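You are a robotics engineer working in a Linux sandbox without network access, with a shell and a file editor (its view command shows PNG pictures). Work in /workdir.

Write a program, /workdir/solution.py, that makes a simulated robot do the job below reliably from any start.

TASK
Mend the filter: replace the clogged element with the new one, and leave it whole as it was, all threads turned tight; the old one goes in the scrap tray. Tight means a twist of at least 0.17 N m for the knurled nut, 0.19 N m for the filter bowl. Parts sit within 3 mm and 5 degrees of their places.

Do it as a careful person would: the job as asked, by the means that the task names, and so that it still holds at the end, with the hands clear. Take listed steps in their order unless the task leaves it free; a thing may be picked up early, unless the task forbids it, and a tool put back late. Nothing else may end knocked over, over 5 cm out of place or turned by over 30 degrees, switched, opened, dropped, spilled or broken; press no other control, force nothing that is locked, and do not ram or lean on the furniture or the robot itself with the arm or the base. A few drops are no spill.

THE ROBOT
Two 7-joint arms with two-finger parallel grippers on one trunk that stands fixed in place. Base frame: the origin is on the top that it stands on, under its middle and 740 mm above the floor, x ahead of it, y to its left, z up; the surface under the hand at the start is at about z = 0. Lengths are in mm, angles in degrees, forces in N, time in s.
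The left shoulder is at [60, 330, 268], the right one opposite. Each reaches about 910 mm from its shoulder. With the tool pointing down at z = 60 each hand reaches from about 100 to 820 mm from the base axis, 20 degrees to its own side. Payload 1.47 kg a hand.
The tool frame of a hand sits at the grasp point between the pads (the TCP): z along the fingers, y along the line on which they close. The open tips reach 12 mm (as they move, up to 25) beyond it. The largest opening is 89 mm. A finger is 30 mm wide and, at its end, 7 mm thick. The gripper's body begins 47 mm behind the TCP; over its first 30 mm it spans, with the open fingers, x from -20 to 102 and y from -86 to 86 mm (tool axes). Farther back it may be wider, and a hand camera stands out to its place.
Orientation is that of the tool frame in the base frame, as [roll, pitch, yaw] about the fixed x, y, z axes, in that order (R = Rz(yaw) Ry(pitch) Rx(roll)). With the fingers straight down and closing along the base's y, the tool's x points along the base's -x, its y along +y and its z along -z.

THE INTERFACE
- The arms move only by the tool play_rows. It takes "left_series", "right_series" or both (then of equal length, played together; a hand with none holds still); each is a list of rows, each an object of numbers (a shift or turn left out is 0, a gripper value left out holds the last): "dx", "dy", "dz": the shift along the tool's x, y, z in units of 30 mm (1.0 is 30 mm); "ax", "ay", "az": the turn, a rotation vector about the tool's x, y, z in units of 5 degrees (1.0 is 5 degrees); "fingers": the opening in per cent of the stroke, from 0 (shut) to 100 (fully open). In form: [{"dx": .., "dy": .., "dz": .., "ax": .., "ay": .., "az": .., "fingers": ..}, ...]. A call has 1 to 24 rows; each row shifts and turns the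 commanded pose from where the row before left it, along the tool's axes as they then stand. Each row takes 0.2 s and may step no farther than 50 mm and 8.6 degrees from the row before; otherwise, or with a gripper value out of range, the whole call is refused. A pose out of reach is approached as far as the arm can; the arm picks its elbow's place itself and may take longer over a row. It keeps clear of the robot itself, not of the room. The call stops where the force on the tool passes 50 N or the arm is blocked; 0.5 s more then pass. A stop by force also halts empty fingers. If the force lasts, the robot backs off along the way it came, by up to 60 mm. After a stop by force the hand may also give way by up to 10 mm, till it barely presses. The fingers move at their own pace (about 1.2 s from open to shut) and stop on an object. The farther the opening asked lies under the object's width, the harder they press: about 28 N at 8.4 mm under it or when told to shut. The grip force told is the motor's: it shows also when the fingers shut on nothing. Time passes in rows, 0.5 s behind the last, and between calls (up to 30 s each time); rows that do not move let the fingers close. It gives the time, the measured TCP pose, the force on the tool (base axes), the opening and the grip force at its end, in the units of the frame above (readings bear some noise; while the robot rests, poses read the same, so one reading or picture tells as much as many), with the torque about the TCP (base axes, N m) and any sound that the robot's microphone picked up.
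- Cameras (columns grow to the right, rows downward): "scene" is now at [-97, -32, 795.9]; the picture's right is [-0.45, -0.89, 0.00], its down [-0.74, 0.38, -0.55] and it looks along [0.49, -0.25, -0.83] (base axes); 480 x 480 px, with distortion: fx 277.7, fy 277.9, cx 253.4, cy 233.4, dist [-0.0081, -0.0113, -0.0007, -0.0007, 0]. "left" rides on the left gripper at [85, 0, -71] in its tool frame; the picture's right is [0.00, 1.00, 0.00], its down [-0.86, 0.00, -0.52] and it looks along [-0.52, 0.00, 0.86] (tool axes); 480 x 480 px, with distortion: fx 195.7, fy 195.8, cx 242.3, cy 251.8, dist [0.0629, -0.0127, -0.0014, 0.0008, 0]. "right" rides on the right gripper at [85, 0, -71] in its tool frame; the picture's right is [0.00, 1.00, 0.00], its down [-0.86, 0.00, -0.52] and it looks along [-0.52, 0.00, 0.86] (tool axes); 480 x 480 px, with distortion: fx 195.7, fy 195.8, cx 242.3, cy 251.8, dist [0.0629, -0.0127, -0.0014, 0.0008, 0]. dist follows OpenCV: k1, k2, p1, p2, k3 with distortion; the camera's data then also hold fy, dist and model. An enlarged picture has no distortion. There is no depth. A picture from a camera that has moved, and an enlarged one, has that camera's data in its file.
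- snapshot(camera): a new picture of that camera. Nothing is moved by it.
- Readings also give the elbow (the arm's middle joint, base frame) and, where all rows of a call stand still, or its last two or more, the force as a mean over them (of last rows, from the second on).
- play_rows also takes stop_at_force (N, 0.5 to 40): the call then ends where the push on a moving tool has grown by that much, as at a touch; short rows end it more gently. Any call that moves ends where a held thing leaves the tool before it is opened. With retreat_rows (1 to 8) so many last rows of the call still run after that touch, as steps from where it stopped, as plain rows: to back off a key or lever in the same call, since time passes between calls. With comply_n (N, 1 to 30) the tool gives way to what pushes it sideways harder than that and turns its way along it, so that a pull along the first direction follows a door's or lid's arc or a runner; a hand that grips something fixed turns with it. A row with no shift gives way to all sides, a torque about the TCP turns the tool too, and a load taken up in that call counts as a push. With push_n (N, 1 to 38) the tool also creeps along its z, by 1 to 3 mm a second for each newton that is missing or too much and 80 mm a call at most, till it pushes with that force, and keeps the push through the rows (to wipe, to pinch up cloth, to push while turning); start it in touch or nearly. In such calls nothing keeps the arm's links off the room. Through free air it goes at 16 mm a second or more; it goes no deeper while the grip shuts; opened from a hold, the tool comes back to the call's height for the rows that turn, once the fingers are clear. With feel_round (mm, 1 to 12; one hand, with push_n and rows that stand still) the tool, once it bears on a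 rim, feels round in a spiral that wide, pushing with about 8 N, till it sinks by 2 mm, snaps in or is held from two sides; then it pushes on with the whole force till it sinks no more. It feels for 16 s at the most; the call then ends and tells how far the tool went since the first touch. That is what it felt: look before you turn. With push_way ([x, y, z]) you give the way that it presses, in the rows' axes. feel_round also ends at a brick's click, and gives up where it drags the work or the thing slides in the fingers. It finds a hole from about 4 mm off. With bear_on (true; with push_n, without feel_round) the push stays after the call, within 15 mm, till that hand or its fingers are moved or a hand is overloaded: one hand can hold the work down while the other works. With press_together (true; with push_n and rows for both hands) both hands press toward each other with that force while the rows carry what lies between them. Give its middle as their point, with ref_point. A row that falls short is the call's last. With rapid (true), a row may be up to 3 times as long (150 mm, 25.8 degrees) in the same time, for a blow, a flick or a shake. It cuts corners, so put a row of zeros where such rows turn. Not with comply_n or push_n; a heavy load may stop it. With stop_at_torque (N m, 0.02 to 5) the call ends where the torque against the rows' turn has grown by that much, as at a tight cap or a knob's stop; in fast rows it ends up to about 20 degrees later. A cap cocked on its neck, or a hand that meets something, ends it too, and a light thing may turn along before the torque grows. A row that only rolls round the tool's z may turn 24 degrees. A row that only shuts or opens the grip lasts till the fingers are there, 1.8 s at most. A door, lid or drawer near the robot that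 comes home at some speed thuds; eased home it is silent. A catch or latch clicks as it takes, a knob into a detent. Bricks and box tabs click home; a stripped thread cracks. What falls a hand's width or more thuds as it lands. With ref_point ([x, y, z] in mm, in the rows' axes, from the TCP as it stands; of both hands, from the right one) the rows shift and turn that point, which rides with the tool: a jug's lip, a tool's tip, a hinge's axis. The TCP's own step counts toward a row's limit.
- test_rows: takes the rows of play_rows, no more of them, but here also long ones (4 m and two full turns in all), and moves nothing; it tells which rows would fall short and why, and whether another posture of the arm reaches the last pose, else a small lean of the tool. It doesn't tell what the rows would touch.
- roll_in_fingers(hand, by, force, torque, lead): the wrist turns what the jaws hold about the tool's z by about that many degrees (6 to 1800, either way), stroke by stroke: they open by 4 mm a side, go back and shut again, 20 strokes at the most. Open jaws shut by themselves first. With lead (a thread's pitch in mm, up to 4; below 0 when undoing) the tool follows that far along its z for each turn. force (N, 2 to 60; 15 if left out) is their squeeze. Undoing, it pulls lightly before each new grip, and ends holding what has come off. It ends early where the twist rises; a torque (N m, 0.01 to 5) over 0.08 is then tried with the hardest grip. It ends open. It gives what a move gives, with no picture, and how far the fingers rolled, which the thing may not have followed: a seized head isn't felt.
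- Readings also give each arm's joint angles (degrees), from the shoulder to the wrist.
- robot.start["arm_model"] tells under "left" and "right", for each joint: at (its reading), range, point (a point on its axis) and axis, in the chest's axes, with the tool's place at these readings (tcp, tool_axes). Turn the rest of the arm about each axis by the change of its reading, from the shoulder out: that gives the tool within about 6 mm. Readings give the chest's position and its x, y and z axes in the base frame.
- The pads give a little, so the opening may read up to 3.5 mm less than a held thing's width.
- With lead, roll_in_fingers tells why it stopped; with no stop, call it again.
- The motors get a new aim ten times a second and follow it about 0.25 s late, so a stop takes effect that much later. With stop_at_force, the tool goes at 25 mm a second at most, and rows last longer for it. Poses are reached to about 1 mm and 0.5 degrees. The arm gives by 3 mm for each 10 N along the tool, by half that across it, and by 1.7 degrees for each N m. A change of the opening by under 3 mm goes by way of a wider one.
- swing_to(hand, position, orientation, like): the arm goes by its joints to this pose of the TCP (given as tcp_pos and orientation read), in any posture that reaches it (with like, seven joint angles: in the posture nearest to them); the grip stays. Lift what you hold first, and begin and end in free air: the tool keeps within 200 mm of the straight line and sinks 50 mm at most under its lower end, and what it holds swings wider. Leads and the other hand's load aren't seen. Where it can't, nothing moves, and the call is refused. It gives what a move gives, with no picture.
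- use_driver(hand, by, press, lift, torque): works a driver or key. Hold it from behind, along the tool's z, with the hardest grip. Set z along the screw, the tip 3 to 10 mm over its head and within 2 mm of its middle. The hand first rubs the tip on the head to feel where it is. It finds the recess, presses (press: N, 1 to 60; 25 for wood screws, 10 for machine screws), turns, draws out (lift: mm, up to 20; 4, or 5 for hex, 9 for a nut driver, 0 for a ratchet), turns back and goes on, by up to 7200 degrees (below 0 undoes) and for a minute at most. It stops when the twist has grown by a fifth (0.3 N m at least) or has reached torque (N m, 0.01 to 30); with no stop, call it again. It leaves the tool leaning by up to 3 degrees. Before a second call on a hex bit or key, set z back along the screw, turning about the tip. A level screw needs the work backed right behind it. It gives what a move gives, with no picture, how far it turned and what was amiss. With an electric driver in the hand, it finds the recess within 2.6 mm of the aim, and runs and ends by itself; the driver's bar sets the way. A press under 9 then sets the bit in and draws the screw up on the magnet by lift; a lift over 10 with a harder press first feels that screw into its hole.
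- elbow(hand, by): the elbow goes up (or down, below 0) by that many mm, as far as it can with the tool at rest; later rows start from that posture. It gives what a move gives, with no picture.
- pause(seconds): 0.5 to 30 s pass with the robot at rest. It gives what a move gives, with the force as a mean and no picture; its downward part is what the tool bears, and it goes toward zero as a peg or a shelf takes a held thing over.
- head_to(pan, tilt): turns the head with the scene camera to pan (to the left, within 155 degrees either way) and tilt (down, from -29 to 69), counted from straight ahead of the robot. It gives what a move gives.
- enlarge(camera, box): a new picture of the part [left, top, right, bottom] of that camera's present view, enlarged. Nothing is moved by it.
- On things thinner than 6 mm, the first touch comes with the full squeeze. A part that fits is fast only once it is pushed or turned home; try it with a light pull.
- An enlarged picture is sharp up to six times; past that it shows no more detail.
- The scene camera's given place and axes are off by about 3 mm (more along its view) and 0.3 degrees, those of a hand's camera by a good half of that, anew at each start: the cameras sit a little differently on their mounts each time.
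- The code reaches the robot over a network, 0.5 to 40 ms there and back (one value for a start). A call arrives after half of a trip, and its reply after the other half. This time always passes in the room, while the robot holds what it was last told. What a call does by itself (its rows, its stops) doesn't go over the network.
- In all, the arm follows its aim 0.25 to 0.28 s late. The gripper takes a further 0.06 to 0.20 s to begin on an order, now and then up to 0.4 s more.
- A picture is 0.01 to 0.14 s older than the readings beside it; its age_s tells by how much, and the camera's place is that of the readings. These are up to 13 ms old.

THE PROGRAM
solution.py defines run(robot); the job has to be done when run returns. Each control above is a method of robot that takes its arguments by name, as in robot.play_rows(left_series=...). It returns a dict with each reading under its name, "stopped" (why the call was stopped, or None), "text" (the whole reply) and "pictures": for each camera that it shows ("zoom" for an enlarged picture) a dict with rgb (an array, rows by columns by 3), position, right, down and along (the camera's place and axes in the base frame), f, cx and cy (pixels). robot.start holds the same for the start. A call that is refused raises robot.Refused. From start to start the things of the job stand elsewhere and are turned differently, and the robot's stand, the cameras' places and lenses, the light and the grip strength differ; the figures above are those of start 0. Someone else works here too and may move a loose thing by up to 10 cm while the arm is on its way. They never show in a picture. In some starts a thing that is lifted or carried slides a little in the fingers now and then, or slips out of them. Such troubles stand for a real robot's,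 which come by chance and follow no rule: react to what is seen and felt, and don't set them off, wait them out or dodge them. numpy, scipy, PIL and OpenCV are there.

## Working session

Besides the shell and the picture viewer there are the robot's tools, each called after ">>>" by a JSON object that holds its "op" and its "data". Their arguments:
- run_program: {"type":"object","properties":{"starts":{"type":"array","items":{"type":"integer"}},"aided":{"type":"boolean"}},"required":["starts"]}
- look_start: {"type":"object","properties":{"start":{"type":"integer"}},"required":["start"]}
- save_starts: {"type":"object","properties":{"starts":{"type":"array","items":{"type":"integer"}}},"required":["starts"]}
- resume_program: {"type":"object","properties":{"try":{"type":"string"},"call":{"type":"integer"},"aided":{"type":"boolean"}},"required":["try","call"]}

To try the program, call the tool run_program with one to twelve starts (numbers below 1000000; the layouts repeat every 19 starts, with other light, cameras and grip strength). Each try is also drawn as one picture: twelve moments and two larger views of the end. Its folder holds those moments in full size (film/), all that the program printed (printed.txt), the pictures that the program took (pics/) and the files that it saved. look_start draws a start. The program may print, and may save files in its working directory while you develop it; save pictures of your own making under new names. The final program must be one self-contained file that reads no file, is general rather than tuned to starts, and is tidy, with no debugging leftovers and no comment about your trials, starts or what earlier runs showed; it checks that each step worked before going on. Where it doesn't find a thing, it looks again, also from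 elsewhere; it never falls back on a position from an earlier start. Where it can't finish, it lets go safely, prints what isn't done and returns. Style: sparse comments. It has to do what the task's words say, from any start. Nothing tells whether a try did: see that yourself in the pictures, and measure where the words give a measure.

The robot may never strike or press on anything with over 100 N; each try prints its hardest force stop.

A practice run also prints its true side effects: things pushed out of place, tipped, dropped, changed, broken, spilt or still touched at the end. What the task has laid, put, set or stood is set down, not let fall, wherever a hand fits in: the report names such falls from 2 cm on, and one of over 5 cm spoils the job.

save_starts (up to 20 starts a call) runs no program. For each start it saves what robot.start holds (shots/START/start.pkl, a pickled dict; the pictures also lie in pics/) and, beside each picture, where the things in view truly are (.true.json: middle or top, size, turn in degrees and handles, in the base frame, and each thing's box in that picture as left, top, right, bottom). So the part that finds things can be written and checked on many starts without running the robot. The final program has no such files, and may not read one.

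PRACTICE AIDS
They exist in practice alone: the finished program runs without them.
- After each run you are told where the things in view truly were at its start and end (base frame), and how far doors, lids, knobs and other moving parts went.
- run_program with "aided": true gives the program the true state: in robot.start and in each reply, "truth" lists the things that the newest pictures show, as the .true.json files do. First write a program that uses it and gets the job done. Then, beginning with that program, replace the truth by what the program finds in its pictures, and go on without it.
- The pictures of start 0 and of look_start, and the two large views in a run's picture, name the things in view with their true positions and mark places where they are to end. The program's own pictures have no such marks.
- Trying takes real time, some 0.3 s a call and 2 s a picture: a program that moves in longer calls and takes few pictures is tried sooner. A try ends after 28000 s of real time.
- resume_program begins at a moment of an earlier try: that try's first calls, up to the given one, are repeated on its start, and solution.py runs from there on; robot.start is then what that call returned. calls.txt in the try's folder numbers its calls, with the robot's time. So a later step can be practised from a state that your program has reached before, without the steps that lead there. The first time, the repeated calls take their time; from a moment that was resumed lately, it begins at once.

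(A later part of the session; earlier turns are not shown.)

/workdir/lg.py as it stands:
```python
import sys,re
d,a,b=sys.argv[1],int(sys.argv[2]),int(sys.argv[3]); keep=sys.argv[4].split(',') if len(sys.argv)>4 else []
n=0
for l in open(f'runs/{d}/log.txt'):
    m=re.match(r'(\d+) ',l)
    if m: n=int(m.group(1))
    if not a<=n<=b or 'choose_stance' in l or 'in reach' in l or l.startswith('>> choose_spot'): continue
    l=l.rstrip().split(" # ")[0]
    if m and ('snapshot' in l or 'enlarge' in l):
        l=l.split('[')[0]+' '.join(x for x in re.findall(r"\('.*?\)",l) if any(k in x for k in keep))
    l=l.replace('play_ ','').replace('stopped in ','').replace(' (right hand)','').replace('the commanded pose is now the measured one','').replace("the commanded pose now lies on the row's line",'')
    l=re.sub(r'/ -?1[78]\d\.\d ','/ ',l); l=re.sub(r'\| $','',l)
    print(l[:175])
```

```bash
cd /workdir && grep -n "50 N\|force on the tool" runs/049_start213/log.txt | cut -c1-260; python lg.py 049_start213 333 345 blue | cut -c1-150; python lg.py 049_start213 692 699 blue| cut -c1-150;  python lg.py 049_start213 769 774 blue| cut -c1-150; python lg.py 049_start213 792 794 blue| cut -c1-150; python lg.py 049_start213 809 822 blue| cut -c1-150
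```

```text
37:268 play_ 380.4 9 187.9 -52.5 40.8 / 179.9 0.0 35.2 F -0.8 -0.1 0.1 Tz -0.01 o 35.6 28.4 J1 -8.1 el -259.3 | stopped in row 8 (right hand): the force on the tool changed by as much as was asked; the commanded pose now lies on the row's line, as far along as
94:296 play_ 422.9 24 226.4 27.8 26.0 / 179.8 2.0 54.9 F -0.1 -0.3 0.2 Tz 0.01 o 35.6 28.0 J1 -46.0 el -184.2 | stopped in row 21 (right hand): the force on the tool changed by as much as was asked; the commanded pose now lies on the row's line, as far along a
135:321 play_ 456.8 9 168.9 -54.7 40.1 / -179.7 0.0 -1.5 F -0.9 0.2 1.4 Tz -0.02 o 35.7 27.1 J1 -5.9 el -253.3 | stopped in row 9 (right hand): the force on the tool changed by as much as was asked; the commanded pose now lies on the row's line, as far along a
234:369 play_ 539.0 24 224.5 26.0 25.8 / 179.9 0.0 55.2 F 1.0 -0.4 -0.2 Tz -0.01 o 36.4 27.7 J1 -46.5 el -197.3 | stopped in row 23 (right hand): the force on the tool changed by as much as was asked; the commanded pose now lies on the row's line, as far along
275:394 play_ 571.0 9 266.3 -63.9 75.4 / -179.9 0.1 42.0 F -0.7 0.1 0.0 Tz 0.01 o 36.7 27.8 J1 -12.1 el -262.8 | stopped in row 9 (right hand): the force on the tool changed by as much as was asked; the commanded pose now lies on the row's line, as far along a
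333:422 play_ 612.6 24 224.2 25.8 26.7 / -179.9 1.4 55.0 F -0.9 -0.6 0.0 Tz -0.03 o 36.9 27.3 J1 -44.5 el -192.0 | stopped in row 22 (right hand): the force on the tool changed by as much as was asked; the commanded pose now lies on the row's line, as far alon
374:447 play_ 650.8 9 230.9 25.3 37.1 / -179.9 -0.1 54.2 F -0.1 0.0 0.6 Tz -0.02 o 25.0 27.7 J1 -41.8 el -197.2 | stopped in row 9 (right hand): the force on the tool changed by as much as was asked; the commanded pose now lies on the row's line, as far along 
690:597 play_ 894.5 24 182.2 -56.2 27.4 / 179.9 1.7 35.5 F -0.9 0.4 0.3 Tz 0.01 o 24.6 27.5 J1 -12.3 el -244.5 | stopped in row 21 (right hand): the force on the tool changed by as much as was asked; the commanded pose now lies on the row's line, as far along 
732:623 play_ 935.7 9 306.0 -175.7 64.1 / 179.9 0.0 132.0 F -0.5 0.8 0.4 Tz -0.01 o 24.0 28.1 J1 4.3 el -305.6 | stopped in row 7 (right hand): the force on the tool changed by as much as was asked; the commanded pose now lies on the row's line, as far along a
794:651 play_ 990.7 24 187.3 -52.6 29.8 / 179.9 1.9 35.8 F 0.8 -0.3 0.0 Tz -0.01 o 24.0 28.3 J1 -14.0 el -245.0 | stopped in row 20 (right hand): the force on the tool changed by as much as was asked; the commanded pose now lies on the row's line, as far along
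836:677 play_ 1026.4 9 348.0 -139.7 47.5 / -180.0 0.1 93.3 F 0.1 0.7 1.4 Tz -0.01 o 35.6 27.3 J1 -24.0 el -292.0 | stopped in row 9 (right hand): the force on the tool changed by as much as was asked; the commanded pose now lies on the row's line, as far along
876:698 play_ 1057.5 3 354.6 -128.6 28.6 / 179.2 -1.1 43.4 F -0.2 0.1 0.0 Tz 0.0 o 52.3 0.4 J1 -72.8 el -249.1 | stopped in row 3 (right hand): the force on the tool passed its limit at 50 N (the readings are from after the stop); the commanded pose is now the
877:699 play_ 1058.8 1 354.9 -128.3 28.6 / 179.1 -1.0 43.6 F -0.3 0.4 0.2 Tz 0.01 o 47.3 0.0 J1 -72.9 el -246.5 |  stops so far: 1, the hardest at 50 N # [-72.9, -10.5, 111.6, 152.6, 22.5, 24.0, -25.0] [86.5, -246.5, 553.1]
881:700 play_ 1059.8 2 354.3 -129.1 49.2 / -179.9 -1.0 43.5 F -0.6 -0.2 -0.3 Tz -0.01 o 47.3 0.1 J1 -50.5 el -263.8 |  stops so far: 1, the hardest at 50 N # [-50.5, -9.0, 87.7, 152.4, 19.6, 28.4, -23.7] [70.8, -263.8, 556.9]
882:701 swing 1060.8 0 355.4 -128.8 97.5 / 179.9 -1.3 43.5 F 0.4 -0.5 -0.3 Tz 0.02 o 47.3 0.2 J1 -33.4 el -233.5 |  stops so far: 1, the hardest at 50 N # [-33.4, -24.1, 69.7, 149.6, 34.1, 43.2, -34.7] [-1.4, -233.5, 544.4]
883:702 swing 1061.8 0 355.0 -128.9 147.2 / 179.9 -1.3 43.5 F -0.8 -0.3 -1.0 Tz -0.03 o 47.3 0.0 J1 -24.9 el -238.4 |  stops so far: 1, the hardest at 50 N # [-24.9, -29.6, 57.7, 146.5, 31.6, 53.4, -34.0] [-31.8, -238.4, 538.3]
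884:703 play_ 1063.2 1 354.8 -128.9 146.3 / -180.0 -1.2 43.5 F 0.1 0.1 0.6 Tz 0.02 o 88.6 0.0 J1 -25.0 el -238.4 |  stops so far: 1, the hardest at 50 N # [-25.0, -29.4, 57.8, 146.5, 31.5, 53.4, -33.9] [-31.8, -238.4, 538.3]
885:704 swing 1065.7 0 355.3 -128.9 250.1 / 179.9 -0.2 -45.9 F -0.6 -0.4 -0.5 Tz 0.01 o 88.6 0.0 J1 -29.0 el -214.2 |  stops so far: 1, the hardest at 50 N # [-29.0, -39.8, 51.1, 133.6, 30.7, 76.2, 52.4] [-62.5, -214.2, 512.0]
894:707 play_ 1070.0 1 355.2 -128.8 249.8 / 179.8 -0.2 -45.7 F 0.0 0.1 0.1 Tz 0.03 o 59.3 0.2 J1 -29.0 el -214.2 |  stops so far: 1, the hardest at 50 N # [-29.0, -39.8, 51.2, 133.6, 30.7, 76.1, 52.3] [-62.5, -214.2, 512.0]
895:708 swing 1072.4 0 357.6 -126.2 146.4 / -179.8 0.2 44.5 F -1.0 0.3 0.3 Tz -0.03 o 59.3 0.1 J1 -25.4 el -246.0 |  stops so far: 1, the hardest at 50 N # [-25.4, -26.6, 58.1, 144.8, 28.3, 53.7, -32.4] [-16.7, -246.0, 542.0]
898:710 play_ 1076.6 18 357.0 -126.1 57.8 / -179.8 0.3 44.4 F 0.4 0.4 0.5 Tz 0.02 o 59.3 0.0 J1 -46.3 el -273.5 |  stops so far: 1, the hardest at 50 N # [-46.3, -7.5, 82.6, 150.7, 14.8, 31.4, -20.9] [76.7, -273.5, 560.2]
901:712 play_ 1077.6 1 357.4 -127.5 58.0 / -179.9 0.2 44.4 F -0.4 0.5 0.2 Tz -0.02 o 59.3 0.1 J1 -45.5 el -268.5 |  stops so far: 1, the hardest at 50 N # [-45.5, -7.9, 81.7, 150.8, 15.3, 31.4, -21.4] [75.3, -268.5, 558.3]
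903:713 play_ 1079.5 7 356.2 -127.2 24.9 / -179.9 0.2 44.4 F 0.1 0.3 -0.4 Tz 0.02 o 59.3 0.0 J1 -76.8 el -234.1 |  stops so far: 1, the hardest at 50 N # [-76.8, -12.8, 115.5, 150.7, 26.9, 26.5, -29.7] [86.4, -234.1, 552.2]
904:714 play_ 1081.2 1 357.6 -125.5 27.6 / -179.8 0.0 44.5 F -0.2 1.2 5.8 Tz -0.03 o 37.2 27.5 J1 -76.3 el -233.5 |  stops so far: 1, the hardest at 50 N # [-76.3, -12.5, 114.8, 150.4, 26.4, 26.8, -29.3] [86.1, -233.5, 546.3]
913:716 play_ 1083.1 2 356.9 -127.7 45.5 / 180.0 0.1 44.5 F 0.1 0.1 -0.7 Tz 0.03 o 37.2 27.8 J1 -63.9 el -273.0 |  stops so far: 1, the hardest at 50 N # [-63.9, -5.5, 99.9, 151.4, 11.7, 28.2, -18.7] [91.3, -273.0, 559.8]
914:717 swing 1084.6 0 357.1 -127.5 98.3 / 179.9 -0.1 44.3 F -0.1 -0.1 -1.0 Tz -0.03 o 37.2 27.9 J1 -35.7 el -229.5 |  stops so far: 1, the hardest at 50 N # [-35.7, -23.8, 71.7, 148.2, 32.9, 44.5, -34.7] [7.0, -229.5, 542.8]
915:718 swing 1085.6 0 356.9 -127.1 150.1 / 179.9 -0.1 44.2 F 0.3 0.2 -0.5 Tz 0.01 o 37.2 27.3 J1 -26.6 el -240.4 |  stops so far: 1, the hardest at 50 N # [-26.6, -28.9, 59.0, 144.8, 30.3, 55.0, -33.8] [-24.7, -240.4, 539.8]
916:719 swing 1087.2 0 266.4 -42.4 150.0 / -179.9 0.1 29.7 F -0.7 -0.1 -0.1 Tz -0.02 o 37.2 27.8 J1 -7.2 el -269.4 |  stops so far: 1, the hardest at 50 N # [-7.2, -31.1, 59.2, 145.5, 32.4, 56.3, -1.1] [-63.3, -269.4, 530.3]
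917:720 swing 1088.6 0 154.5 6.6 149.8 / 179.9 0.1 15.1 F 0.1 -0.8 -0.6 Tz 0.02 o 37.2 28.0 J1 12.0 el -313.6 |  stops so far: 1, the hardest at 50 N # [12.0, -33.5, 59.9, 146.1, 34.4, 57.6, 31.8] [-87.6, -313.6, 525.8]
920:722 swing 1091.1 0 226.0 26.7 149.5 / -179.9 -0.1 54.9 F 0.1 0.3 -0.7 Tz -0.03 o 37.2 28.3 J1 -9.2 el -262.1 |  stops so far: 1, the hardest at 50 N # [-9.2, -26.6, 71.1, 138.4, 31.3, 55.0, -14.2] [-47.4, -262.1, 536.9]
928:725 play_ 1095.7 19 225.8 26.5 58.1 / -179.9 -0.1 55.2 F -0.2 0.8 -1.4 Tz 0.01 o 37.2 28.2 J1 -36.0 el -224.5 |  stops so far: 1, the hardest at 50 N # [-36.0, -19.8, 103.5, 143.0, 33.4, 37.0, -14.7] [-0.9, -224.5, 537.6]
933:727 play_ 1101.1 24 225.6 27.1 26.0 / -179.9 -0.1 55.3 F 0.1 0.5 -0.5 Tz -0.04 o 37.2 27.9 J1 -47.0 el -196.4 | stopped in row 23 (right hand): the force on the tool changed by as much as was asked; the commanded pose now lies on the row's line, as far alo
938:729 play_ 1102.4 1 225.6 27.1 26.0 / -179.9 -0.1 55.3 F 0.4 1.2 -0.2 Tz 0.02 o 54.8 0.0 J1 -47.0 el -196.4 |  stops so far: 1, the hardest at 50 N # [-47.0, -24.0, 116.3, 142.5, 41.5, 33.4, -20.3] [0.6, -196.4, 523.4]
939:730 play_ 1103.3 2 225.6 26.6 46.5 / -179.9 -0.1 55.2 F -0.4 0.3 0.8 Tz -0.02 o 54.8 0.1 J1 -40.3 el -213.2 |  stops so far: 1, the hardest at 50 N # [-40.3, -21.1, 108.5, 143.0, 36.1, 35.4, -16.5] [0.9, -213.2, 534.4]
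942:731 play_ 1104.2 2 224.9 26.8 66.0 / -179.9 -0.1 55.3 F 0.2 0.0 0.5 Tz 0.03 o 54.8 0.0 J1 -32.6 el -230.6 |  stops so far: 1, the hardest at 50 N # [-32.6, -19.0, 99.8, 143.0, 31.7, 37.9, -13.4] [0.3, -230.6, 541.5]
943:732 swing 1105.4 0 226.1 27.2 106.2 / -179.9 -0.2 55.3 F 1.1 -0.1 -0.5 Tz -0.02 o 54.8 0.0 J1 -19.1 el -240.5 |  stops so far: 1, the hardest at 50 N # [-19.1, -25.7, 83.6, 140.8, 35.6, 48.0, -16.9] [-38.3, -240.5, 533.2]
944:733 swing 1106.4 0 225.1 27.0 146.4 / -179.9 -0.1 55.2 F -0.5 0.7 -0.3 Tz 0.0 o 54.8 0.2 J1 -12.1 el -250.9 |  stops so far: 1, the hardest at 50 N # [-12.1, -30.0, 73.6, 138.2, 35.2, 56.4, -17.3] [-59.7, -250.9, 528.7]
945:734 play_ 1107.7 1 225.4 27.0 146.3 / -179.9 -0.1 55.2 F -0.4 0.4 -0.1 Tz 0.01 o 88.7 0.0 J1 -12.2 el -250.9 |  stops so far: 1, the hardest at 50 N # [-12.2, -29.9, 73.7, 138.2, 35.2, 56.4, -17.3] [-59.7, -250.9, 528.7]
946:735 swing 1108.9 0 256.4 9.0 215.8 / -180.0 -0.2 60.1 F 1.5 -0.3 1.0 Tz -0.02 o 88.7 0.0 J1 -5.7 el -273.5 |  stops so far: 1, the hardest at 50 N # [-5.7, -29.1, 58.4, 132.6, 27.0, 66.0, -22.6] [-53.6, -273.5, 538.6]
953:738 play_ 1113.6 1 256.0 9.1 215.5 / -180.0 0.0 60.1 F 0.0 0.4 -0.2 Tz 0.01 o 58.8 0.1 J1 -5.9 el -272.4 |  stops so far: 1, the hardest at 50 N # [-5.9, -29.0, 58.6, 132.5, 26.9, 66.1, -22.5] [-50.7, -272.4, 538.1]
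954:739 swing 1114.7 0 224.2 28.0 146.0 / -179.9 0.0 55.3 F -0.1 -0.3 -0.1 Tz -0.04 o 58.8 0.1 J1 -12.5 el -251.5 |  stops so far: 1, the hardest at 50 N # [-12.5, -30.1, 74.1, 138.0, 35.5, 56.7, -17.3] [-59.4, -251.5, 530.2]
957:741 play_ 1118.8 18 224.9 27.0 58.5 / -179.8 -0.1 55.2 F -1.0 0.3 0.5 Tz -0.01 o 58.8 0.1 J1 -33.4 el -213.4 |  stops so far: 1, the hardest at 50 N # [-33.4, -24.9, 101.0, 142.2, 40.3, 39.9, -19.5] [-23.7, -213.4, 531.3]
960:743 play_ 1119.7 1 224.9 27.0 58.7 / -179.8 -0.1 55.2 F 0.3 0.4 -0.3 Tz -0.01 o 58.8 0.1 J1 -33.3 el -213.4 |  stops so far: 1, the hardest at 50 N # [-33.3, -24.9, 100.9, 142.3, 40.3, 39.9, -19.5] [-23.7, -213.4, 531.3]
962:744 play_ 1121.6 7 224.7 27.3 25.4 / -179.9 -0.1 55.3 F 0.0 -0.1 0.3 Tz 0.01 o 58.8 0.1 J1 -43.4 el -186.8 |  stops so far: 1, the hardest at 50 N # [-43.4, -27.7, 113.0, 141.9, 47.0, 35.9, -24.0] [-19.2, -186.8, 519.1]
963:745 play_ 1123.0 1 224.8 27.3 25.5 / -179.9 -0.1 55.3 F -0.1 -0.6 0.3 Tz -0.01 o 36.3 27.7 J1 -43.4 el -186.8 |  stops so far: 1, the hardest at 50 N # [-43.4, -27.7, 112.9, 142.0, 47.0, 35.9, -24.0] [-19.2, -186.8, 519.1]
969:747 play_ 1124.7 2 224.4 27.1 45.5 / -179.9 -0.1 55.3 F 1.0 0.1 0.3 Tz 0.0 o 36.3 27.6 J1 -37.4 el -205.1 |  stops so far: 1, the hardest at 50 N # [-37.4, -25.5, 105.8, 142.3, 42.4, 38.1, -20.9] [-20.6, -205.1, 525.4]
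970:748 swing 1125.9 0 225.4 27.4 96.7 / -179.9 -0.1 55.3 F -0.4 -0.3 0.4 Tz 0.0 o 36.3 27.9 J1 -21.6 el -233.5 |  stops so far: 1, the hardest at 50 N # [-21.6, -25.9, 86.8, 141.1, 37.0, 46.7, -17.6] [-37.2, -233.5, 532.4]
971:749 swing 1127.0 0 224.5 27.3 147.2 / -179.9 -0.1 55.3 F -0.1 1.3 0.0 Tz -0.01 o 36.3 27.7 J1 -9.4 el -258.6 |  stops so far: 1, the hardest at 50 N # [-9.4, -26.6, 71.7, 138.5, 31.5, 54.7, -14.5] [-47.9, -258.6, 535.8]
972:750 swing 1128.3 0 272.6 -82.8 147.3 / 179.9 0.0 29.4 F -0.4 -0.1 0.5 Tz 0.01 o 36.3 27.8 J1 -4.5 el -276.0 |  stops so far: 1, the hardest at 50 N # [-4.5, -34.8, 52.5, 150.8, 32.6, 56.9, -6.2] [-77.2, -276.0, 528.0]
973:751 swing 1129.5 0 276.2 -187.1 147.1 / -180.0 0.1 3.3 F -0.8 -0.5 0.2 Tz 0.0 o 35.5 28.0 J1 -5.5 el -277.3 |  stops so far: 1, the hardest at 50 N # [-5.5, -47.6, 39.2, 162.2, 31.9, 62.2, 3.9] [-124.0, -277.3, 493.9]
974:752 play_ 1134.1 13 276.3 -187.1 48.0 / -180.0 0.0 3.4 F -0.3 -0.4 -0.5 Tz 0.04 o 35.5 28.0 J1 -8.3 el -275.7 |  stops so far: 1, the hardest at 50 N # [-8.3, -26.0, 51.8, 169.0, 38.3, 33.9, 3.8] [-32.5, -275.7, 546.2]
975:753 play_ 1136.5 9 276.6 -186.7 32.4 / -180.0 0.1 3.4 F -0.1 0.5 -0.6 Tz 0.0 o 35.5 28.6 J1 -10.7 el -275.1 | stopped in row 9 (right hand): the force on the tool changed by as much as was asked; the commanded pose now lies on the row's line, as far along 
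977:754 play_ 1137.5 1 276.6 -186.6 32.3 / -180.0 0.1 3.4 F -0.4 0.0 0.0 Tz 0.01 o 44.7 0.1 J1 -10.7 el -275.1 |  stops so far: 1, the hardest at 50 N # [-10.7, -20.3, 54.5, 169.3, 37.4, 27.9, 4.6] [-3.8, -275.1, 553.8]
978:755 play_ 1139.0 5 276.9 -185.8 62.0 / -179.9 0.0 3.4 F 0.0 0.1 -0.9 Tz 0.0 o 44.7 0.0 J1 -6.8 el -276.0 |  stops so far: 1, the hardest at 50 N # [-6.8, -29.9, 49.4, 168.4, 37.6, 38.4, 4.0] [-51.1, -276.0, 538.3]
981:756 play_ 1140.1 3 276.2 -186.7 82.9 / -179.9 0.0 3.4 F 0.3 0.6 0.0 Tz -0.01 o 44.7 0.1 J1 -5.1 el -278.7 |  stops so far: 1, the hardest at 50 N # [-5.1, -35.7, 46.0, 167.6, 36.4, 45.1, 4.0] [-76.5, -278.7, 526.5]
982:757 swing 1141.3 0 275.8 -186.5 146.9 / -179.9 -0.1 3.4 F -0.5 0.4 -0.3 Tz 0.0 o 44.7 0.0 J1 -5.0 el -281.6 |  stops so far: 1, the hardest at 50 N # [-5.0, -47.5, 39.0, 162.3, 31.8, 61.9, 4.0] [-124.0, -281.6, 495.6]
983:758 play_ 1142.6 1 275.8 -186.3 146.8 / -179.9 0.0 3.4 F 0.1 0.9 -0.7 Tz 0.02 o 88.4 0.1 J1 -5.1 el -280.3 |  stops so far: 1, the hardest at 50 N # [-5.1, -47.4, 39.0, 162.2, 31.8, 61.9, 4.0] [-125.4, -280.3, 494.9]
984:759 swing 1143.9 0 293.9 -175.5 215.1 / 179.9 -0.1 33.5 F 0.3 -0.3 -0.3 Tz 0.0 o 88.4 0.1 J1 -5.3 el -284.3 |  stops so far: 1, the hardest at 50 N # [-5.3, -46.0, 32.8, 151.2, 24.1, 71.3, -22.8] [-117.0, -284.3, 504.2]
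995:762 play_ 1155.1 1 293.8 -175.5 214.8 / 179.9 0.0 33.4 F 0.5 -0.1 -1.7 Tz 0.02 o 59.3 0.0 J1 -5.3 el -285.1 |  stops so far: 1, the hardest at 50 N # [-5.3, -45.9, 32.8, 151.2, 24.1, 71.3, -22.6] [-116.8, -285.1, 506.2]
996:763 swing 1156.9 0 284.2 -179.6 181.2 / -179.9 5.2 93.6 F -0.4 -0.2 0.1 Tz 0.0 o 59.3 0.0 J1 6.3 el -321.9 |  stops so far: 1, the hardest at 50 N # [6.3, -40.6, 28.7, 155.6, 15.0, 64.5, -71.9] [-98.6, -321.9, 521.1]
997:764 swing 1158.8 0 274.2 -184.4 148.0 / -179.8 9.7 153.4 F -0.3 -0.4 0.7 Tz 0.04 o 59.3 0.1 J1 12.6 el -346.0 |  stops so far: 1, the hardest at 50 N # [12.6, -47.9, 30.7, 166.9, 17.1, 53.2, -128.0] [-129.7, -346.0, 499.4]
1000:766 play_ 1162.8 17 274.2 -184.1 64.7 / -179.8 9.7 153.2 F 0.5 -0.2 0.5 Tz 0.03 o 59.3 0.0 J1 10.7 el -319.1 |  stops so far: 1, the hardest at 50 N # [10.7, -30.2, 38.3, 173.5, 18.3, 29.4, -123.5] [-54.9, -319.1, 540.6]
1003:768 play_ 1163.9 1 274.3 -184.0 64.9 / -179.8 9.7 153.2 F -0.1 0.3 0.0 Tz 0.0 o 59.3 0.1 J1 10.8 el -319.1 |  stops so far: 1, the hardest at 50 N # [10.8, -30.2, 38.3, 173.5, 18.3, 29.4, -123.5] [-54.9, -319.1, 540.6]
1005:769 play_ 1165.8 7 273.5 -184.4 30.3 / -179.8 9.7 153.2 F -0.6 -0.5 -0.2 Tz 0.02 o 59.3 0.1 J1 5.6 el -302.0 |  stops so far: 1, the hardest at 50 N # [5.6, -18.7, 41.8, 174.6, 10.4, 17.1, -116.9] [-0.1, -302.0, 559.2]
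1006:770 play_ 1167.4 1 276.9 -177.2 32.4 / 178.9 9.9 154.2 F 3.3 13.9 0.2 Tz 0.25 o 35.7 27.9 J1 6.2 el -303.7 |  stops so far: 1, the hardest at 50 N # [6.2, -18.2, 41.5, 174.3, 10.6, 15.8, -117.7] [-1.4, -303.7, 558.7]
< truncated lines 66-242 >
...-32.0] [-139.7, -306.7, 486.9]
1485:1020 swing 1563.3 0 184.0 -52.5 146.5 / -179.8 0.2 55.8 F 0.3 -0.1 0.1 Tz 0.0 o 46.4 0.0 J1 7.3 el -309.3 |  stops so far: 2, the hardest at 50 N # [7.3, -46.5, 56.2, 153.5, 42.2, 64.4, -24.3] [-136.1, -309.3, 491.1]
1488:1022 play_ 1567.3 17 184.0 -53.5 64.7 / -179.8 0.1 55.9 F -0.5 -0.5 -0.5 Tz -0.02 o 46.4 0.0 J1 0.0 el -280.8 |  stops so far: 2, the hardest at 50 N # [0.0, -34.4, 72.9, 158.5, 50.0, 45.3, -26.3] [-93.7, -280.8, 517.9]
1491:1024 play_ 1568.2 1 185.0 -53.5 65.0 / -179.8 0.1 55.8 F 0.4 0.1 -0.4 Tz -0.03 o 46.4 0.0 J1 -0.1 el -280.8 |  stops so far: 2, the hardest at 50 N # [-0.1, -34.4, 72.8, 158.5, 49.9, 45.2, -26.4] [-92.3, -280.8, 518.1]
1493:1025 play_ 1570.3 8 184.7 -54.3 28.1 / -179.8 0.1 55.9 F 0.1 0.0 0.1 Tz 0.0 o 46.4 0.0 J1 -10.6 el -255.4 |  stops so far: 2, the hardest at 50 N # [-10.6, -26.0, 86.3, 159.2, 52.0, 34.1, -27.2] [-53.5, -255.4, 537.1]
1494:1026 play_ 1571.7 1 184.8 -54.5 27.9 / -179.8 0.1 55.9 F -0.2 0.7 0.5 Tz 0.02 o 24.8 27.5 J1 -10.6 el -255.4 |  stops so far: 2, the hardest at 50 N # [-10.6, -26.0, 86.4, 159.2, 52.0, 34.0, -27.2] [-53.5, -255.4, 537.1]
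1500:1028 play_ 1573.5 2 184.8 -53.6 48.4 / -179.8 0.1 55.9 F 0.6 -1.4 0.0 Tz 0.0 o 24.8 27.6 J1 -3.4 el -271.7 |  stops so far: 2, the hardest at 50 N # [-3.4, -30.2, 77.6, 159.0, 50.3, 40.0, -26.3] [-75.6, -271.7, 523.4]
1501:1029 swing 1574.5 0 184.0 -53.9 98.6 / -179.8 0.1 55.9 F 0.5 0.5 -0.5 Tz -0.02 o 24.8 27.9 J1 5.8 el -301.9 |  stops so far: 2, the hardest at 50 N # [5.8, -39.5, 63.6, 157.4, 45.8, 53.1, -24.6] [-112.4, -301.9, 508.8]
1502:1030 swing 1575.6 0 184.1 -53.9 149.6 / -179.8 0.1 55.9 F 0.0 -0.3 -1.1 Tz 0.02 o 24.8 28.1 J1 7.5 el -315.2 |  stops so far: 2, the hardest at 50 N # [7.5, -47.1, 55.4, 153.4, 41.8, 65.1, -24.4] [-140.1, -315.2, 489.0]
1503:1031 swing 1576.9 0 223.8 4.4 149.6 / 180.0 -0.1 54.1 F 0.3 -0.3 0.4 Tz -0.02 o 24.8 28.1 J1 -3.2 el -276.9 |  stops so far: 2, the hardest at 50 N # [-3.2, -29.1, 64.5, 142.3, 32.2, 55.6, -15.5] [-60.9, -276.9, 536.3]
1504:1032 play_ 1581.5 13 223.5 3.9 49.7 / 180.0 -0.1 54.1 F -0.5 0.0 0.3 Tz -0.05 o 24.8 28.3 J1 -32.3 el -237.1 |  stops so far: 2, the hardest at 50 N # [-32.3, -16.3, 99.8, 147.8, 30.4, 33.0, -12.4] [11.4, -237.1, 548.1]
1505:1033 play_ 1583.7 9 223.9 4.6 37.0 / -180.0 -0.1 54.2 F 0.2 0.6 0.2 Tz 0.0 o 24.8 28.1 J1 -39.5 el -225.3 | stopped in row 9 (right hand): the force on the tool changed by as much as was asked; the commanded pose now lies on the row's line, as far along a
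1507:1034 play_ 1584.7 1 224.9 4.2 36.6 / 180.0 -0.1 54.1 F -0.9 -0.1 -0.7 Tz 0.0 o 32.5 0.0 J1 -39.7 el -225.8 |  stops so far: 2, the hardest at 50 N # [-39.7, -17.7, 107.8, 147.5, 33.8, 31.3, -15.1] [12.2, -225.8, 543.9]
1508:1035 play_ 1586.2 5 224.2 4.0 67.0 / 180.0 -0.2 54.1 F -0.1 0.3 -0.4 Tz 0.03 o 32.5 0.1 J1 -22.1 el -251.1 |  stops so far: 2, the hardest at 50 N # [-22.1, -16.1, 88.6, 147.6, 28.1, 36.0, -11.0] [6.6, -251.1, 551.0]
1511:1036 play_ 1587.2 2 223.8 4.6 86.4 / 180.0 -0.2 54.1 F 0.0 -0.8 -1.0 Tz -0.02 o 32.5 0.2 J1 -13.4 el -259.7 |  stops so far: 2, the hardest at 50 N # [-13.4, -18.8, 79.2, 146.7, 29.1, 40.5, -11.9] [-11.7, -259.7, 549.9]
1512:1037 swing 1588.2 0 223.8 4.6 147.0 / -179.9 0.1 54.0 F 0.2 0.5 0.5 Tz 0.02 o 32.5 0.0 J1 -3.5 el -276.5 |  stops so far: 2, the hardest at 50 N # [-3.5, -28.4, 65.0, 142.3, 31.8, 55.1, -15.0] [-60.1, -276.5, 535.9]
1513:1038 play_ 1589.8 1 223.1 4.3 146.2 / -179.9 0.1 54.1 F -1.1 0.6 -0.5 Tz -0.01 o 88.7 0.0 J1 -3.4 el -277.7 |  stops so far: 2, the hardest at 50 N # [-3.4, -28.4, 64.9, 142.5, 31.8, 55.0, -15.1] [-58.0, -277.7, 535.3]
1514:1039 swing 1590.8 0 246.4 -7.1 214.2 / 180.0 0.0 59.8 F 0.0 0.1 0.2 Tz -0.02 o 88.7 0.1 J1 -0.3 el -286.1 |  stops so far: 2, the hardest at 50 N # [-0.3, -31.3, 53.3, 136.0, 27.0, 66.5, -22.6] [-63.4, -286.1, 534.6]
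1529:1042 play_ 1606.5 1 246.3 -6.8 214.3 / -180.0 0.2 59.8 F 0.0 -0.1 0.5 Tz 0.03 o 46.9 0.1 J1 -0.4 el -286.4 |  stops so far: 2, the hardest at 50 N # [-0.4, -31.1, 53.5, 135.8, 26.9, 66.6, -22.5] [-65.9, -286.4, 535.8]
1530:1043 swing 1607.5 0 223.9 6.4 146.4 / -179.9 0.1 54.1 F -0.7 0.4 -0.5 Tz 0.01 o 46.9 0.0 J1 -3.8 el -274.9 |  stops so far: 2, the hardest at 50 N # [-3.8, -27.9, 65.4, 142.1, 31.5, 54.8, -14.8] [-53.5, -274.9, 536.1]
1533:1045 play_ 1611.1 15 224.2 6.1 75.3 / -179.8 0.0 54.1 F 0.1 0.9 0.2 Tz 0.0 o 46.9 0.0 J1 -19.0 el -253.5 |  stops so far: 2, the hardest at 50 N # [-19.0, -16.3, 85.0, 146.8, 27.4, 37.8, -10.5] [1.8, -253.5, 551.8]
1536:1047 play_ 1612.2 1 224.6 4.9 75.1 / -179.8 -0.1 54.2 F 0.0 -0.3 0.1 Tz -0.01 o 46.9 0.1 J1 -18.4 el -256.8 |  stops so far: 2, the hardest at 50 N # [-18.4, -16.4, 84.4, 147.1, 27.5, 37.7, -10.8] [0.4, -256.8, 550.5]
1538:1048 play_ 1614.3 8 224.9 4.8 35.8 / -179.9 0.0 54.2 F -0.2 -0.5 -0.5 Tz 0.02 o 46.9 0.0 J1 -41.1 el -223.0 |  stops so far: 2, the hardest at 50 N # [-41.1, -17.4, 109.1, 147.4, 33.5, 31.1, -14.9] [13.1, -223.0, 544.3]
1539:1049 play_ 1615.7 1 225.0 4.6 35.9 / -179.9 0.0 53.7 F -0.6 0.8 0.7 Tz -0.05 o 24.4 27.8 J1 -41.0 el -223.0 |  stops so far: 2, the hardest at 50 N # [-41.0, -17.5, 109.0, 147.4, 33.6, 31.1, -14.6] [13.1, -223.0, 544.3]
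1548:1051 play_ 1621.8 2 224.5 5.2 56.1 / -179.9 0.0 53.7 F 0.8 -0.2 -0.7 Tz -0.03 o 24.4 28.2 J1 -30.1 el -244.0 |  stops so far: 2, the hardest at 50 N # [-30.1, -15.1, 96.9, 147.5, 27.9, 33.8, -10.4] [14.6, -244.0, 549.8]
1549:1052 swing 1623.0 0 223.9 5.3 102.5 / 179.9 0.1 53.7 F 0.8 -0.3 -0.5 Tz 0.03 o 24.4 27.6 J1 -12.8 el -252.2 |  stops so far: 2, the hardest at 50 N # [-12.8, -25.7, 77.3, 144.9, 35.2, 47.0, -16.2] [-41.9, -252.2, 537.3]
1550:1053 swing 1624.0 0 224.7 5.6 149.0 / 179.9 0.0 53.7 F -0.9 -0.1 0.0 Tz -0.02 o 24.4 28.0 J1 -3.8 el -273.0 |  stops so far: 2, the hardest at 50 N # [-3.8, -28.6, 65.1, 141.9, 31.7, 55.5, -14.7] [-59.5, -273.0, 539.7]
1551:1054 swing 1625.2 0 171.5 -29.2 148.6 / 180.0 -0.1 34.8 F -0.3 0.1 -1.5 Tz -0.01 o 24.4 28.0 J1 4.4 el -301.7 |  stops so far: 2, the hardest at 50 N # [4.4, -48.3, 61.3, 150.1, 45.5, 66.5, -2.0] [-145.0, -301.7, 482.6]
1552:1055 swing 1626.5 0 127.1 -71.5 148.6 / 179.9 0.0 15.8 F 0.8 -0.7 -0.8 Tz 0.02 o 24.4 27.9 J1 10.0 el -332.8 |  stops so far: 2, the hardest at 50 N # [10.0, -70.1, 58.6, 157.4, 53.9, 82.8, 13.6] [-210.8, -332.8, 394.8]
1555:1057 swing 1632.5 0 184.9 -54.9 149.0 / -179.8 0.1 55.7 F 0.4 -0.4 -0.9 Tz -0.02 o 24.4 27.8 J1 7.3 el -309.8 |  stops so far: 2, the hardest at 50 N # [7.3, -47.3, 55.5, 153.6, 42.0, 65.1, -24.5] [-140.1, -309.8, 489.4]
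1563:1060 play_ 1637.0 19 185.0 -55.2 57.0 / -179.8 0.2 55.6 F 0.3 1.5 -0.7 Tz -0.01 o 24.4 27.6 J1 -1.6 el -275.2 |  stops so far: 2, the hardest at 50 N # [-1.6, -33.2, 75.1, 158.9, 50.9, 43.4, -26.7] [-90.4, -275.2, 518.7]
1568:1062 play_ 1642.3 24 184.2 -55.3 26.6 / -179.8 0.1 55.6 F -1.2 -0.4 0.3 Tz -0.02 o 24.4 27.8 J1 -11.1 el -251.7 | stopped in row 23 (right hand): the force on the tool changed by as much as was asked; the commanded pose now lies on the row's line, as far 
1573:1064 play_ 1643.6 1 184.2 -55.3 26.6 / -179.8 0.2 55.6 F 0.5 0.3 0.3 Tz -0.01 o 42.4 0.1 J1 -11.1 el -251.7 |  stops so far: 2, the hardest at 50 N # [-11.1, -27.2, 87.2, 159.2, 53.8, 34.8, -28.1] [-56.2, -251.7, 531.0]
1574:1065 play_ 1644.5 2 183.5 -55.3 50.4 / -179.9 0.0 55.5 F -0.3 0.9 0.1 Tz 0.01 o 42.4 0.1 J1 -2.7 el -274.4 |  stops so far: 2, the hardest at 50 N # [-2.7, -32.0, 77.2, 159.2, 51.6, 41.4, -26.7] [-83.9, -274.4, 523.3]
1576:1066 play_ 1645.5 2 183.5 -55.5 71.0 / -179.8 0.1 55.6 F 0.2 0.3 0.1 Tz 0.01 o 42.4 0.0 J1 1.8 el -286.1 |  stops so far: 2, the hardest at 50 N # [1.8, -36.0, 70.6, 158.7, 49.6, 47.0, -25.9] [-97.8, -286.1, 517.5]
1577:1067 swing 1646.6 0 184.6 -54.8 127.4 / -179.8 0.0 55.6 F 0.7 0.7 -0.1 Tz -0.01 o 42.4 0.0 J1 7.6 el -310.7 |  stops so far: 2, the hardest at 50 N # [7.6, -44.1, 58.3, 155.6, 43.4, 59.9, -24.1] [-128.4, -310.7, 496.7]
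1578:1068 swing 1647.7 0 184.5 -54.7 183.1 / -179.8 0.0 55.6 F 0.2 0.1 -0.5 Tz 0.01 o 42.4 0.2 J1 5.3 el -305.7 |  stops so far: 2, the hardest at 50 N # [5.3, -52.2, 52.4, 149.9, 41.0, 73.3, -25.8] [-153.8, -305.7, 472.5]
1579:1069 swing 1648.7 0 184.7 -54.9 240.4 / -179.8 0.0 55.6 F -0.4 0.0 0.6 Tz 0.03 o 42.4 0.0 J1 3.2 el -307.0 |  stops so far: 2, the hardest at 50 N # [3.2, -54.8, 46.6, 142.7, 36.9, 83.3, -26.1] [-160.2, -307.0, 465.4]
333 480.1 17 161.5 -52.6 68.3 / 9.9 -0.4 F -0.2 0.2 0.6 Tz -0.04 o 58.7 0.1 J1 -6.8 el -258.6 
334 enlarge ('blue ', [160.0, -54.0, 13.0], 29)
   fit blue end disc [159.5 -53.3  11.9] [-47.   6.  88.] 0.83
335 481.1 1 161.5 -52.7 68.2 / 9.8 -0.3 F -0.5 0.2 0.5 Tz 0.01 o 58.7 0.1 J1 -6.7 el -258.6 
>> grip blue end disc
336 483.0 7 161.0 -52.3 35.9 / 9.9 -0.3 F -0.5 0.3 0.4 Tz -0.02 o 58.7 0.0 J1 -13.7 el -241.3 
337 484.4 1 161.4 -52.3 36.0 / 9.9 -0.3 F -1.2 -0.4 -0.2 Tz -0.01 o 36.7 27.5 J1 -13.7 el -239.2 
   hold [ 5.6  0.  26.7] 38.7
>> measure_hold
338 enlarge ('blue ', [160.0, -53.0, 13.0], 28)
   fit blue end disc [160.8 -51.4  13.7] [-48.   1.  88.] 0.64
   hold [ 5.6  0.  26.7] 38.7 mid [160.1 -52.4  12.7] True
>> park
   choose_spot -> [224.7  25.4   0. ]
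339 494.9 2 161.5 -52.6 55.6 / 10.1 -0.3 F 0.6 0.8 -0.6 Tz 0.0 o 36.7 27.9 J1 -8.8 el -252.7 
340 swing 496.0 0 162.3 -53.2 108.8 / 10.1 -0.2 F -0.3 0.5 -0.1 Tz 0.0 o 36.7 27.9 J1 0.7 el -285.8 
341 swing 497.0 0 162.2 -52.9 160.3 / 10.1 -0.2 F -0.6 -1.6 -0.2 Tz -0.03 o 36.7 28.1 J1 0.7 el -291.1 
342 swing 498.2 0 154.7 6.9 159.8 / -0.2 15.1 F 0.3 -0.2 0.4 Tz 0.02 o 36.7 28.1 J1 12.9 el -323.2 
343 snapshot ('blue ', [157.0, 7.0, 136.0], 39)
>> approach blue end disc
344 swing 502.4 0 178.0 18.5 160.9 / 13.0 35.2 F 0.6 -0.2 0.1 Tz -0.02 o 35.0 0.3 J1 -15.7 el -245.1 |  heard: thud
345 503.7 1 178.0 18.3 160.7 / 13.0 35.2 F 0.8 -0.8 -0.4 Tz 0.04 o 46.1 0.1 J1 -15.7 el -242.7 
PRINT Trying again: the part slipped out of the fingers.
== STEP ('lay_aside', 'blue end disc') at call 345
>> locate blue end disc
692 1047.1 7 358.3 -131.7 25.4 / -0.1 43.7 F 0.1 -0.9 -0.6 Tz 0.03 o 59.1 0.1 J1 -77.7 el -239.9 
693 1052.7 1 355.3 -128.5 27.0 / 0.0 43.8 F -8.6 5.8 5.8 Tz -0.1 o 38.1 27.7 J1 -76.6 el -243.2 
694 1053.6 2 355.3 -128.5 27.0 / 0.0 43.8 F -7.9 6.3 5.3 Tz -0.09 o 38.1 27.7 J1 -76.6 el -243.2 
695 1054.5 2 355.3 -128.5 27.0 / 0.0 43.8 F -7.9 6.3 6.1 Tz -0.11 o 38.1 28.1 J1 -76.6 el -243.2 
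696 1055.5 2 355.3 -128.5 27.0 / 0.0 43.8 F -7.9 5.5 5.2 Tz -0.12 o 38.1 27.4 J1 -76.6 el -243.2 
   hold [-0.3  0.  27. ] -0.0
>> measure_hold
697 enlarge ('blue ', [357.0, -128.0, 6.0], 5)
   fit blue end disc [ 357.  -127.3    7.1] [  4.   2. 100.] 0.77
   hold [-0.3  0.  27. ] -0.0 mid [ 355.  -128.5    4.5] True
>> park
   choose_spot -> [224.7  25.4   0. ]
698 1057.5 3 354.6 -128.6 28.6 / -1.1 43.4 F -0.2 0.1 0.0 Tz 0.0 o 52.3 0.4 J1 -72.8 el -249.1 | row 3: the force on the tool passed its limit at 50 N
699 1058.8 1 354.9 -128.3 28.6 / -1.0 43.6 F -0.3 0.4 0.2 Tz 0.01 o 47.3 0.0 J1 -72.9 el -246.5 |  stops so far: 1, the hardest at 50 N
PRINT Trying again: the part slipped out of the fingers.
== STEP ('lay_aside', 'blue end disc') at call 699
>> locate blue end disc
769 1165.8 7 273.5 -184.4 30.3 / 9.7 153.2 F -0.6 -0.5 -0.2 Tz 0.02 o 59.3 0.1 J1 5.6 el -302.0 |  stops so far: 1, the hardest at 50 N
770 1167.4 1 276.9 -177.2 32.4 / 9.9 154.2 F 3.3 13.9 0.2 Tz 0.25 o 35.7 27.9 J1 6.2 el -303.7 |  stops so far: 1, the hardest at 50 N
   hold [ 1.  -0.  28.9] -1.1
>> measure_hold
771 enlarge ('blue ', [281.0, -179.0, 7.0], 7)
   fit blue end disc [ 281.4 -178.     7.1] [-15.   5.  99.] 0.54
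772 enlarge ('blue ', [281.0, -179.0, 7.0], 7)
   fit blue end disc [ 281.  -178.6    5.1] [-39.  17.  90.] 0.52
   fit blue end disc [ 281.1 -178.8    5. ] [-39.  17.  91.] 0.54
   hold [ 1.  -0.  28.9] -1.1 mid [ 279.9 -178.1    8.2] True
>> park
   choose_spot -> [224.7  25.4   0. ]
773 1170.7 2 274.8 -175.8 44.7 / 10.1 155.0 F 0.5 -0.4 0.6 Tz -0.03 o 14.1 3.7 J1 10.2 el -311.0 | row 2: the force on the tool passed its limit at 50
774 1172.2 1 274.8 -177.0 44.1 / 10.0 154.9 F 0.1 1.2 -0.4 Tz 0.05 o 47.1 0.0 J1 10.0 el -308.6 |  stops so far: 2, the hardest at 50 N
PRINT Trying again: the part slipped out of the fingers.
== STEP ('lay_aside', 'blue end disc') at call 774
>> locate blue end disc
792 1200.2 7 271.7 -154.3 28.7 / 10.2 128.8 F -0.8 0.6 -0.6 Tz 0.03 o 58.3 0.0 J1 -0.7 el -287.5 |  stops so far: 2, the hardest at 50 N
793 1201.8 1 271.8 -154.3 28.5 / 10.2 128.8 F 0.0 0.0 0.5 Tz 0.0 o 0.2 22.7 J1 -0.8 el -287.5 |  stops so far: 2, the hardest at 50 N
794 1203.5 1 271.8 -154.3 28.4 / 10.2 128.8 F -0.5 -0.4 0.2 Tz 0.01 o 58.7 0.1 J1 -0.8 el -289.9 |  stops so far: 2, the hardest at 50 N
PRINT Trying again: the fingers missed the blue end disc.
== STEP ('lay_aside', 'blue end disc') at call 794
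>> locate blue end disc
809 1226.7 7 212.8 -133.7 28.1 / 10.0 42.1 F 0.1 -0.4 0.7 Tz -0.04 o 58.8 0.0 J1 -8.4 el -271.0 |  stops so far: 2, the hardest at 50 N
810 1228.6 1 212.7 -133.9 28.0 / 9.9 42.1 F 0.3 -0.3 0.2 Tz 0.01 o 36.5 27.3 J1 -8.4 el -271.0 |  stops so far: 2, the hardest at 50 N
   hold [ 3.8  0.  27.8] 9.9
>> measure_hold
811 enlarge ('blue ', [212.0, -135.0, 5.0], 0)
   fit blue end disc [ 211.7 -134.2    4.9] [ -1.  -1. 100.] 0.85
   hold [ 3.8  0.  27.8] 9.9 mid [ 211.9 -134.6    4.5] True
>> park
   choose_spot -> [224.7  25.4   0. ]
812 1230.6 2 213.7 -133.8 48.0 / 10.0 42.1 F -1.0 -0.8 -0.7 Tz 0.01 o 36.5 27.0 J1 -3.8 el -276.6 |  stops so far: 2, the hardest at 50 N
813 swing 1231.6 0 213.7 -133.0 100.8 / 10.0 42.2 F -1.1 -0.4 -0.5 Tz -0.02 o 36.5 27.0 J1 2.0 el -292.3 |  stops so far: 2, the hardest at 50 N
814 swing 1232.6 0 214.0 -133.1 153.3 / 10.0 42.2 F 0.1 0.3 -1.3 Tz -0.01 o 36.5 27.4 J1 3.0 el -300.0 |  stops so far: 2, the hardest at 50 N
815 swing 1233.8 0 195.1 -61.7 152.9 / 5.0 28.7 F 0.3 -0.5 0.3 Tz 0.0 o 36.5 27.9 J1 2.1 el -294.0 |  stops so far: 2, the hardest at 50 N
816 swing 1235.3 0 154.8 6.9 152.8 / -0.3 15.1 F 0.7 0.3 -0.5 Tz 0.04 o 36.5 27.4 J1 12.5 el -316.4 |  stops so far: 2, the hardest at 50 N
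817 snapshot ('blue ', [158.0, 8.0, 129.0], 10)
>> approach blue end disc
818 swing 1238.0 0 225.1 26.3 152.7 / 9.9 55.3 F 0.7 0.2 0.4 Tz 0.02 o 36.5 27.4 J1 -25.5 el -229.5 |  stops so far: 2, the hardest at 50 N
   stance w 10 lean 10 cost 2 open 55.0
>> set_down
>> measure_hold
820 enlarge ('blue ', [224.0, 25.0, 129.0], 0)
   fit blue end disc [223.7  25.7 129.1] [ -0.  -1. 100.] 0.91
   hold [ 3.8  0.  27.8] 9.9 mid [224.5  25.4 129.2] True
821 1241.6 19 225.4 26.6 88.6 / 10.0 55.1 F -0.3 0.2 -0.3 Tz 0.0 o 0.0 22.8 J1 -38.6 el -200.7 | row 15: the held thing left the tool;  stops so far: 
822 1243.1 1 225.3 26.5 88.4 / 10.1 55.1 F -0.4 0.0 0.9 Tz 0.01 o 46.9 0.1 J1 -38.6 el -200.7 |  stops so far: 2, the hardest at 50 N
PRINT Trying again: the part slipped out of the fingers.
== STEP ('lay_aside', 'blue end disc') at call 822
>> locate blue end disc
```

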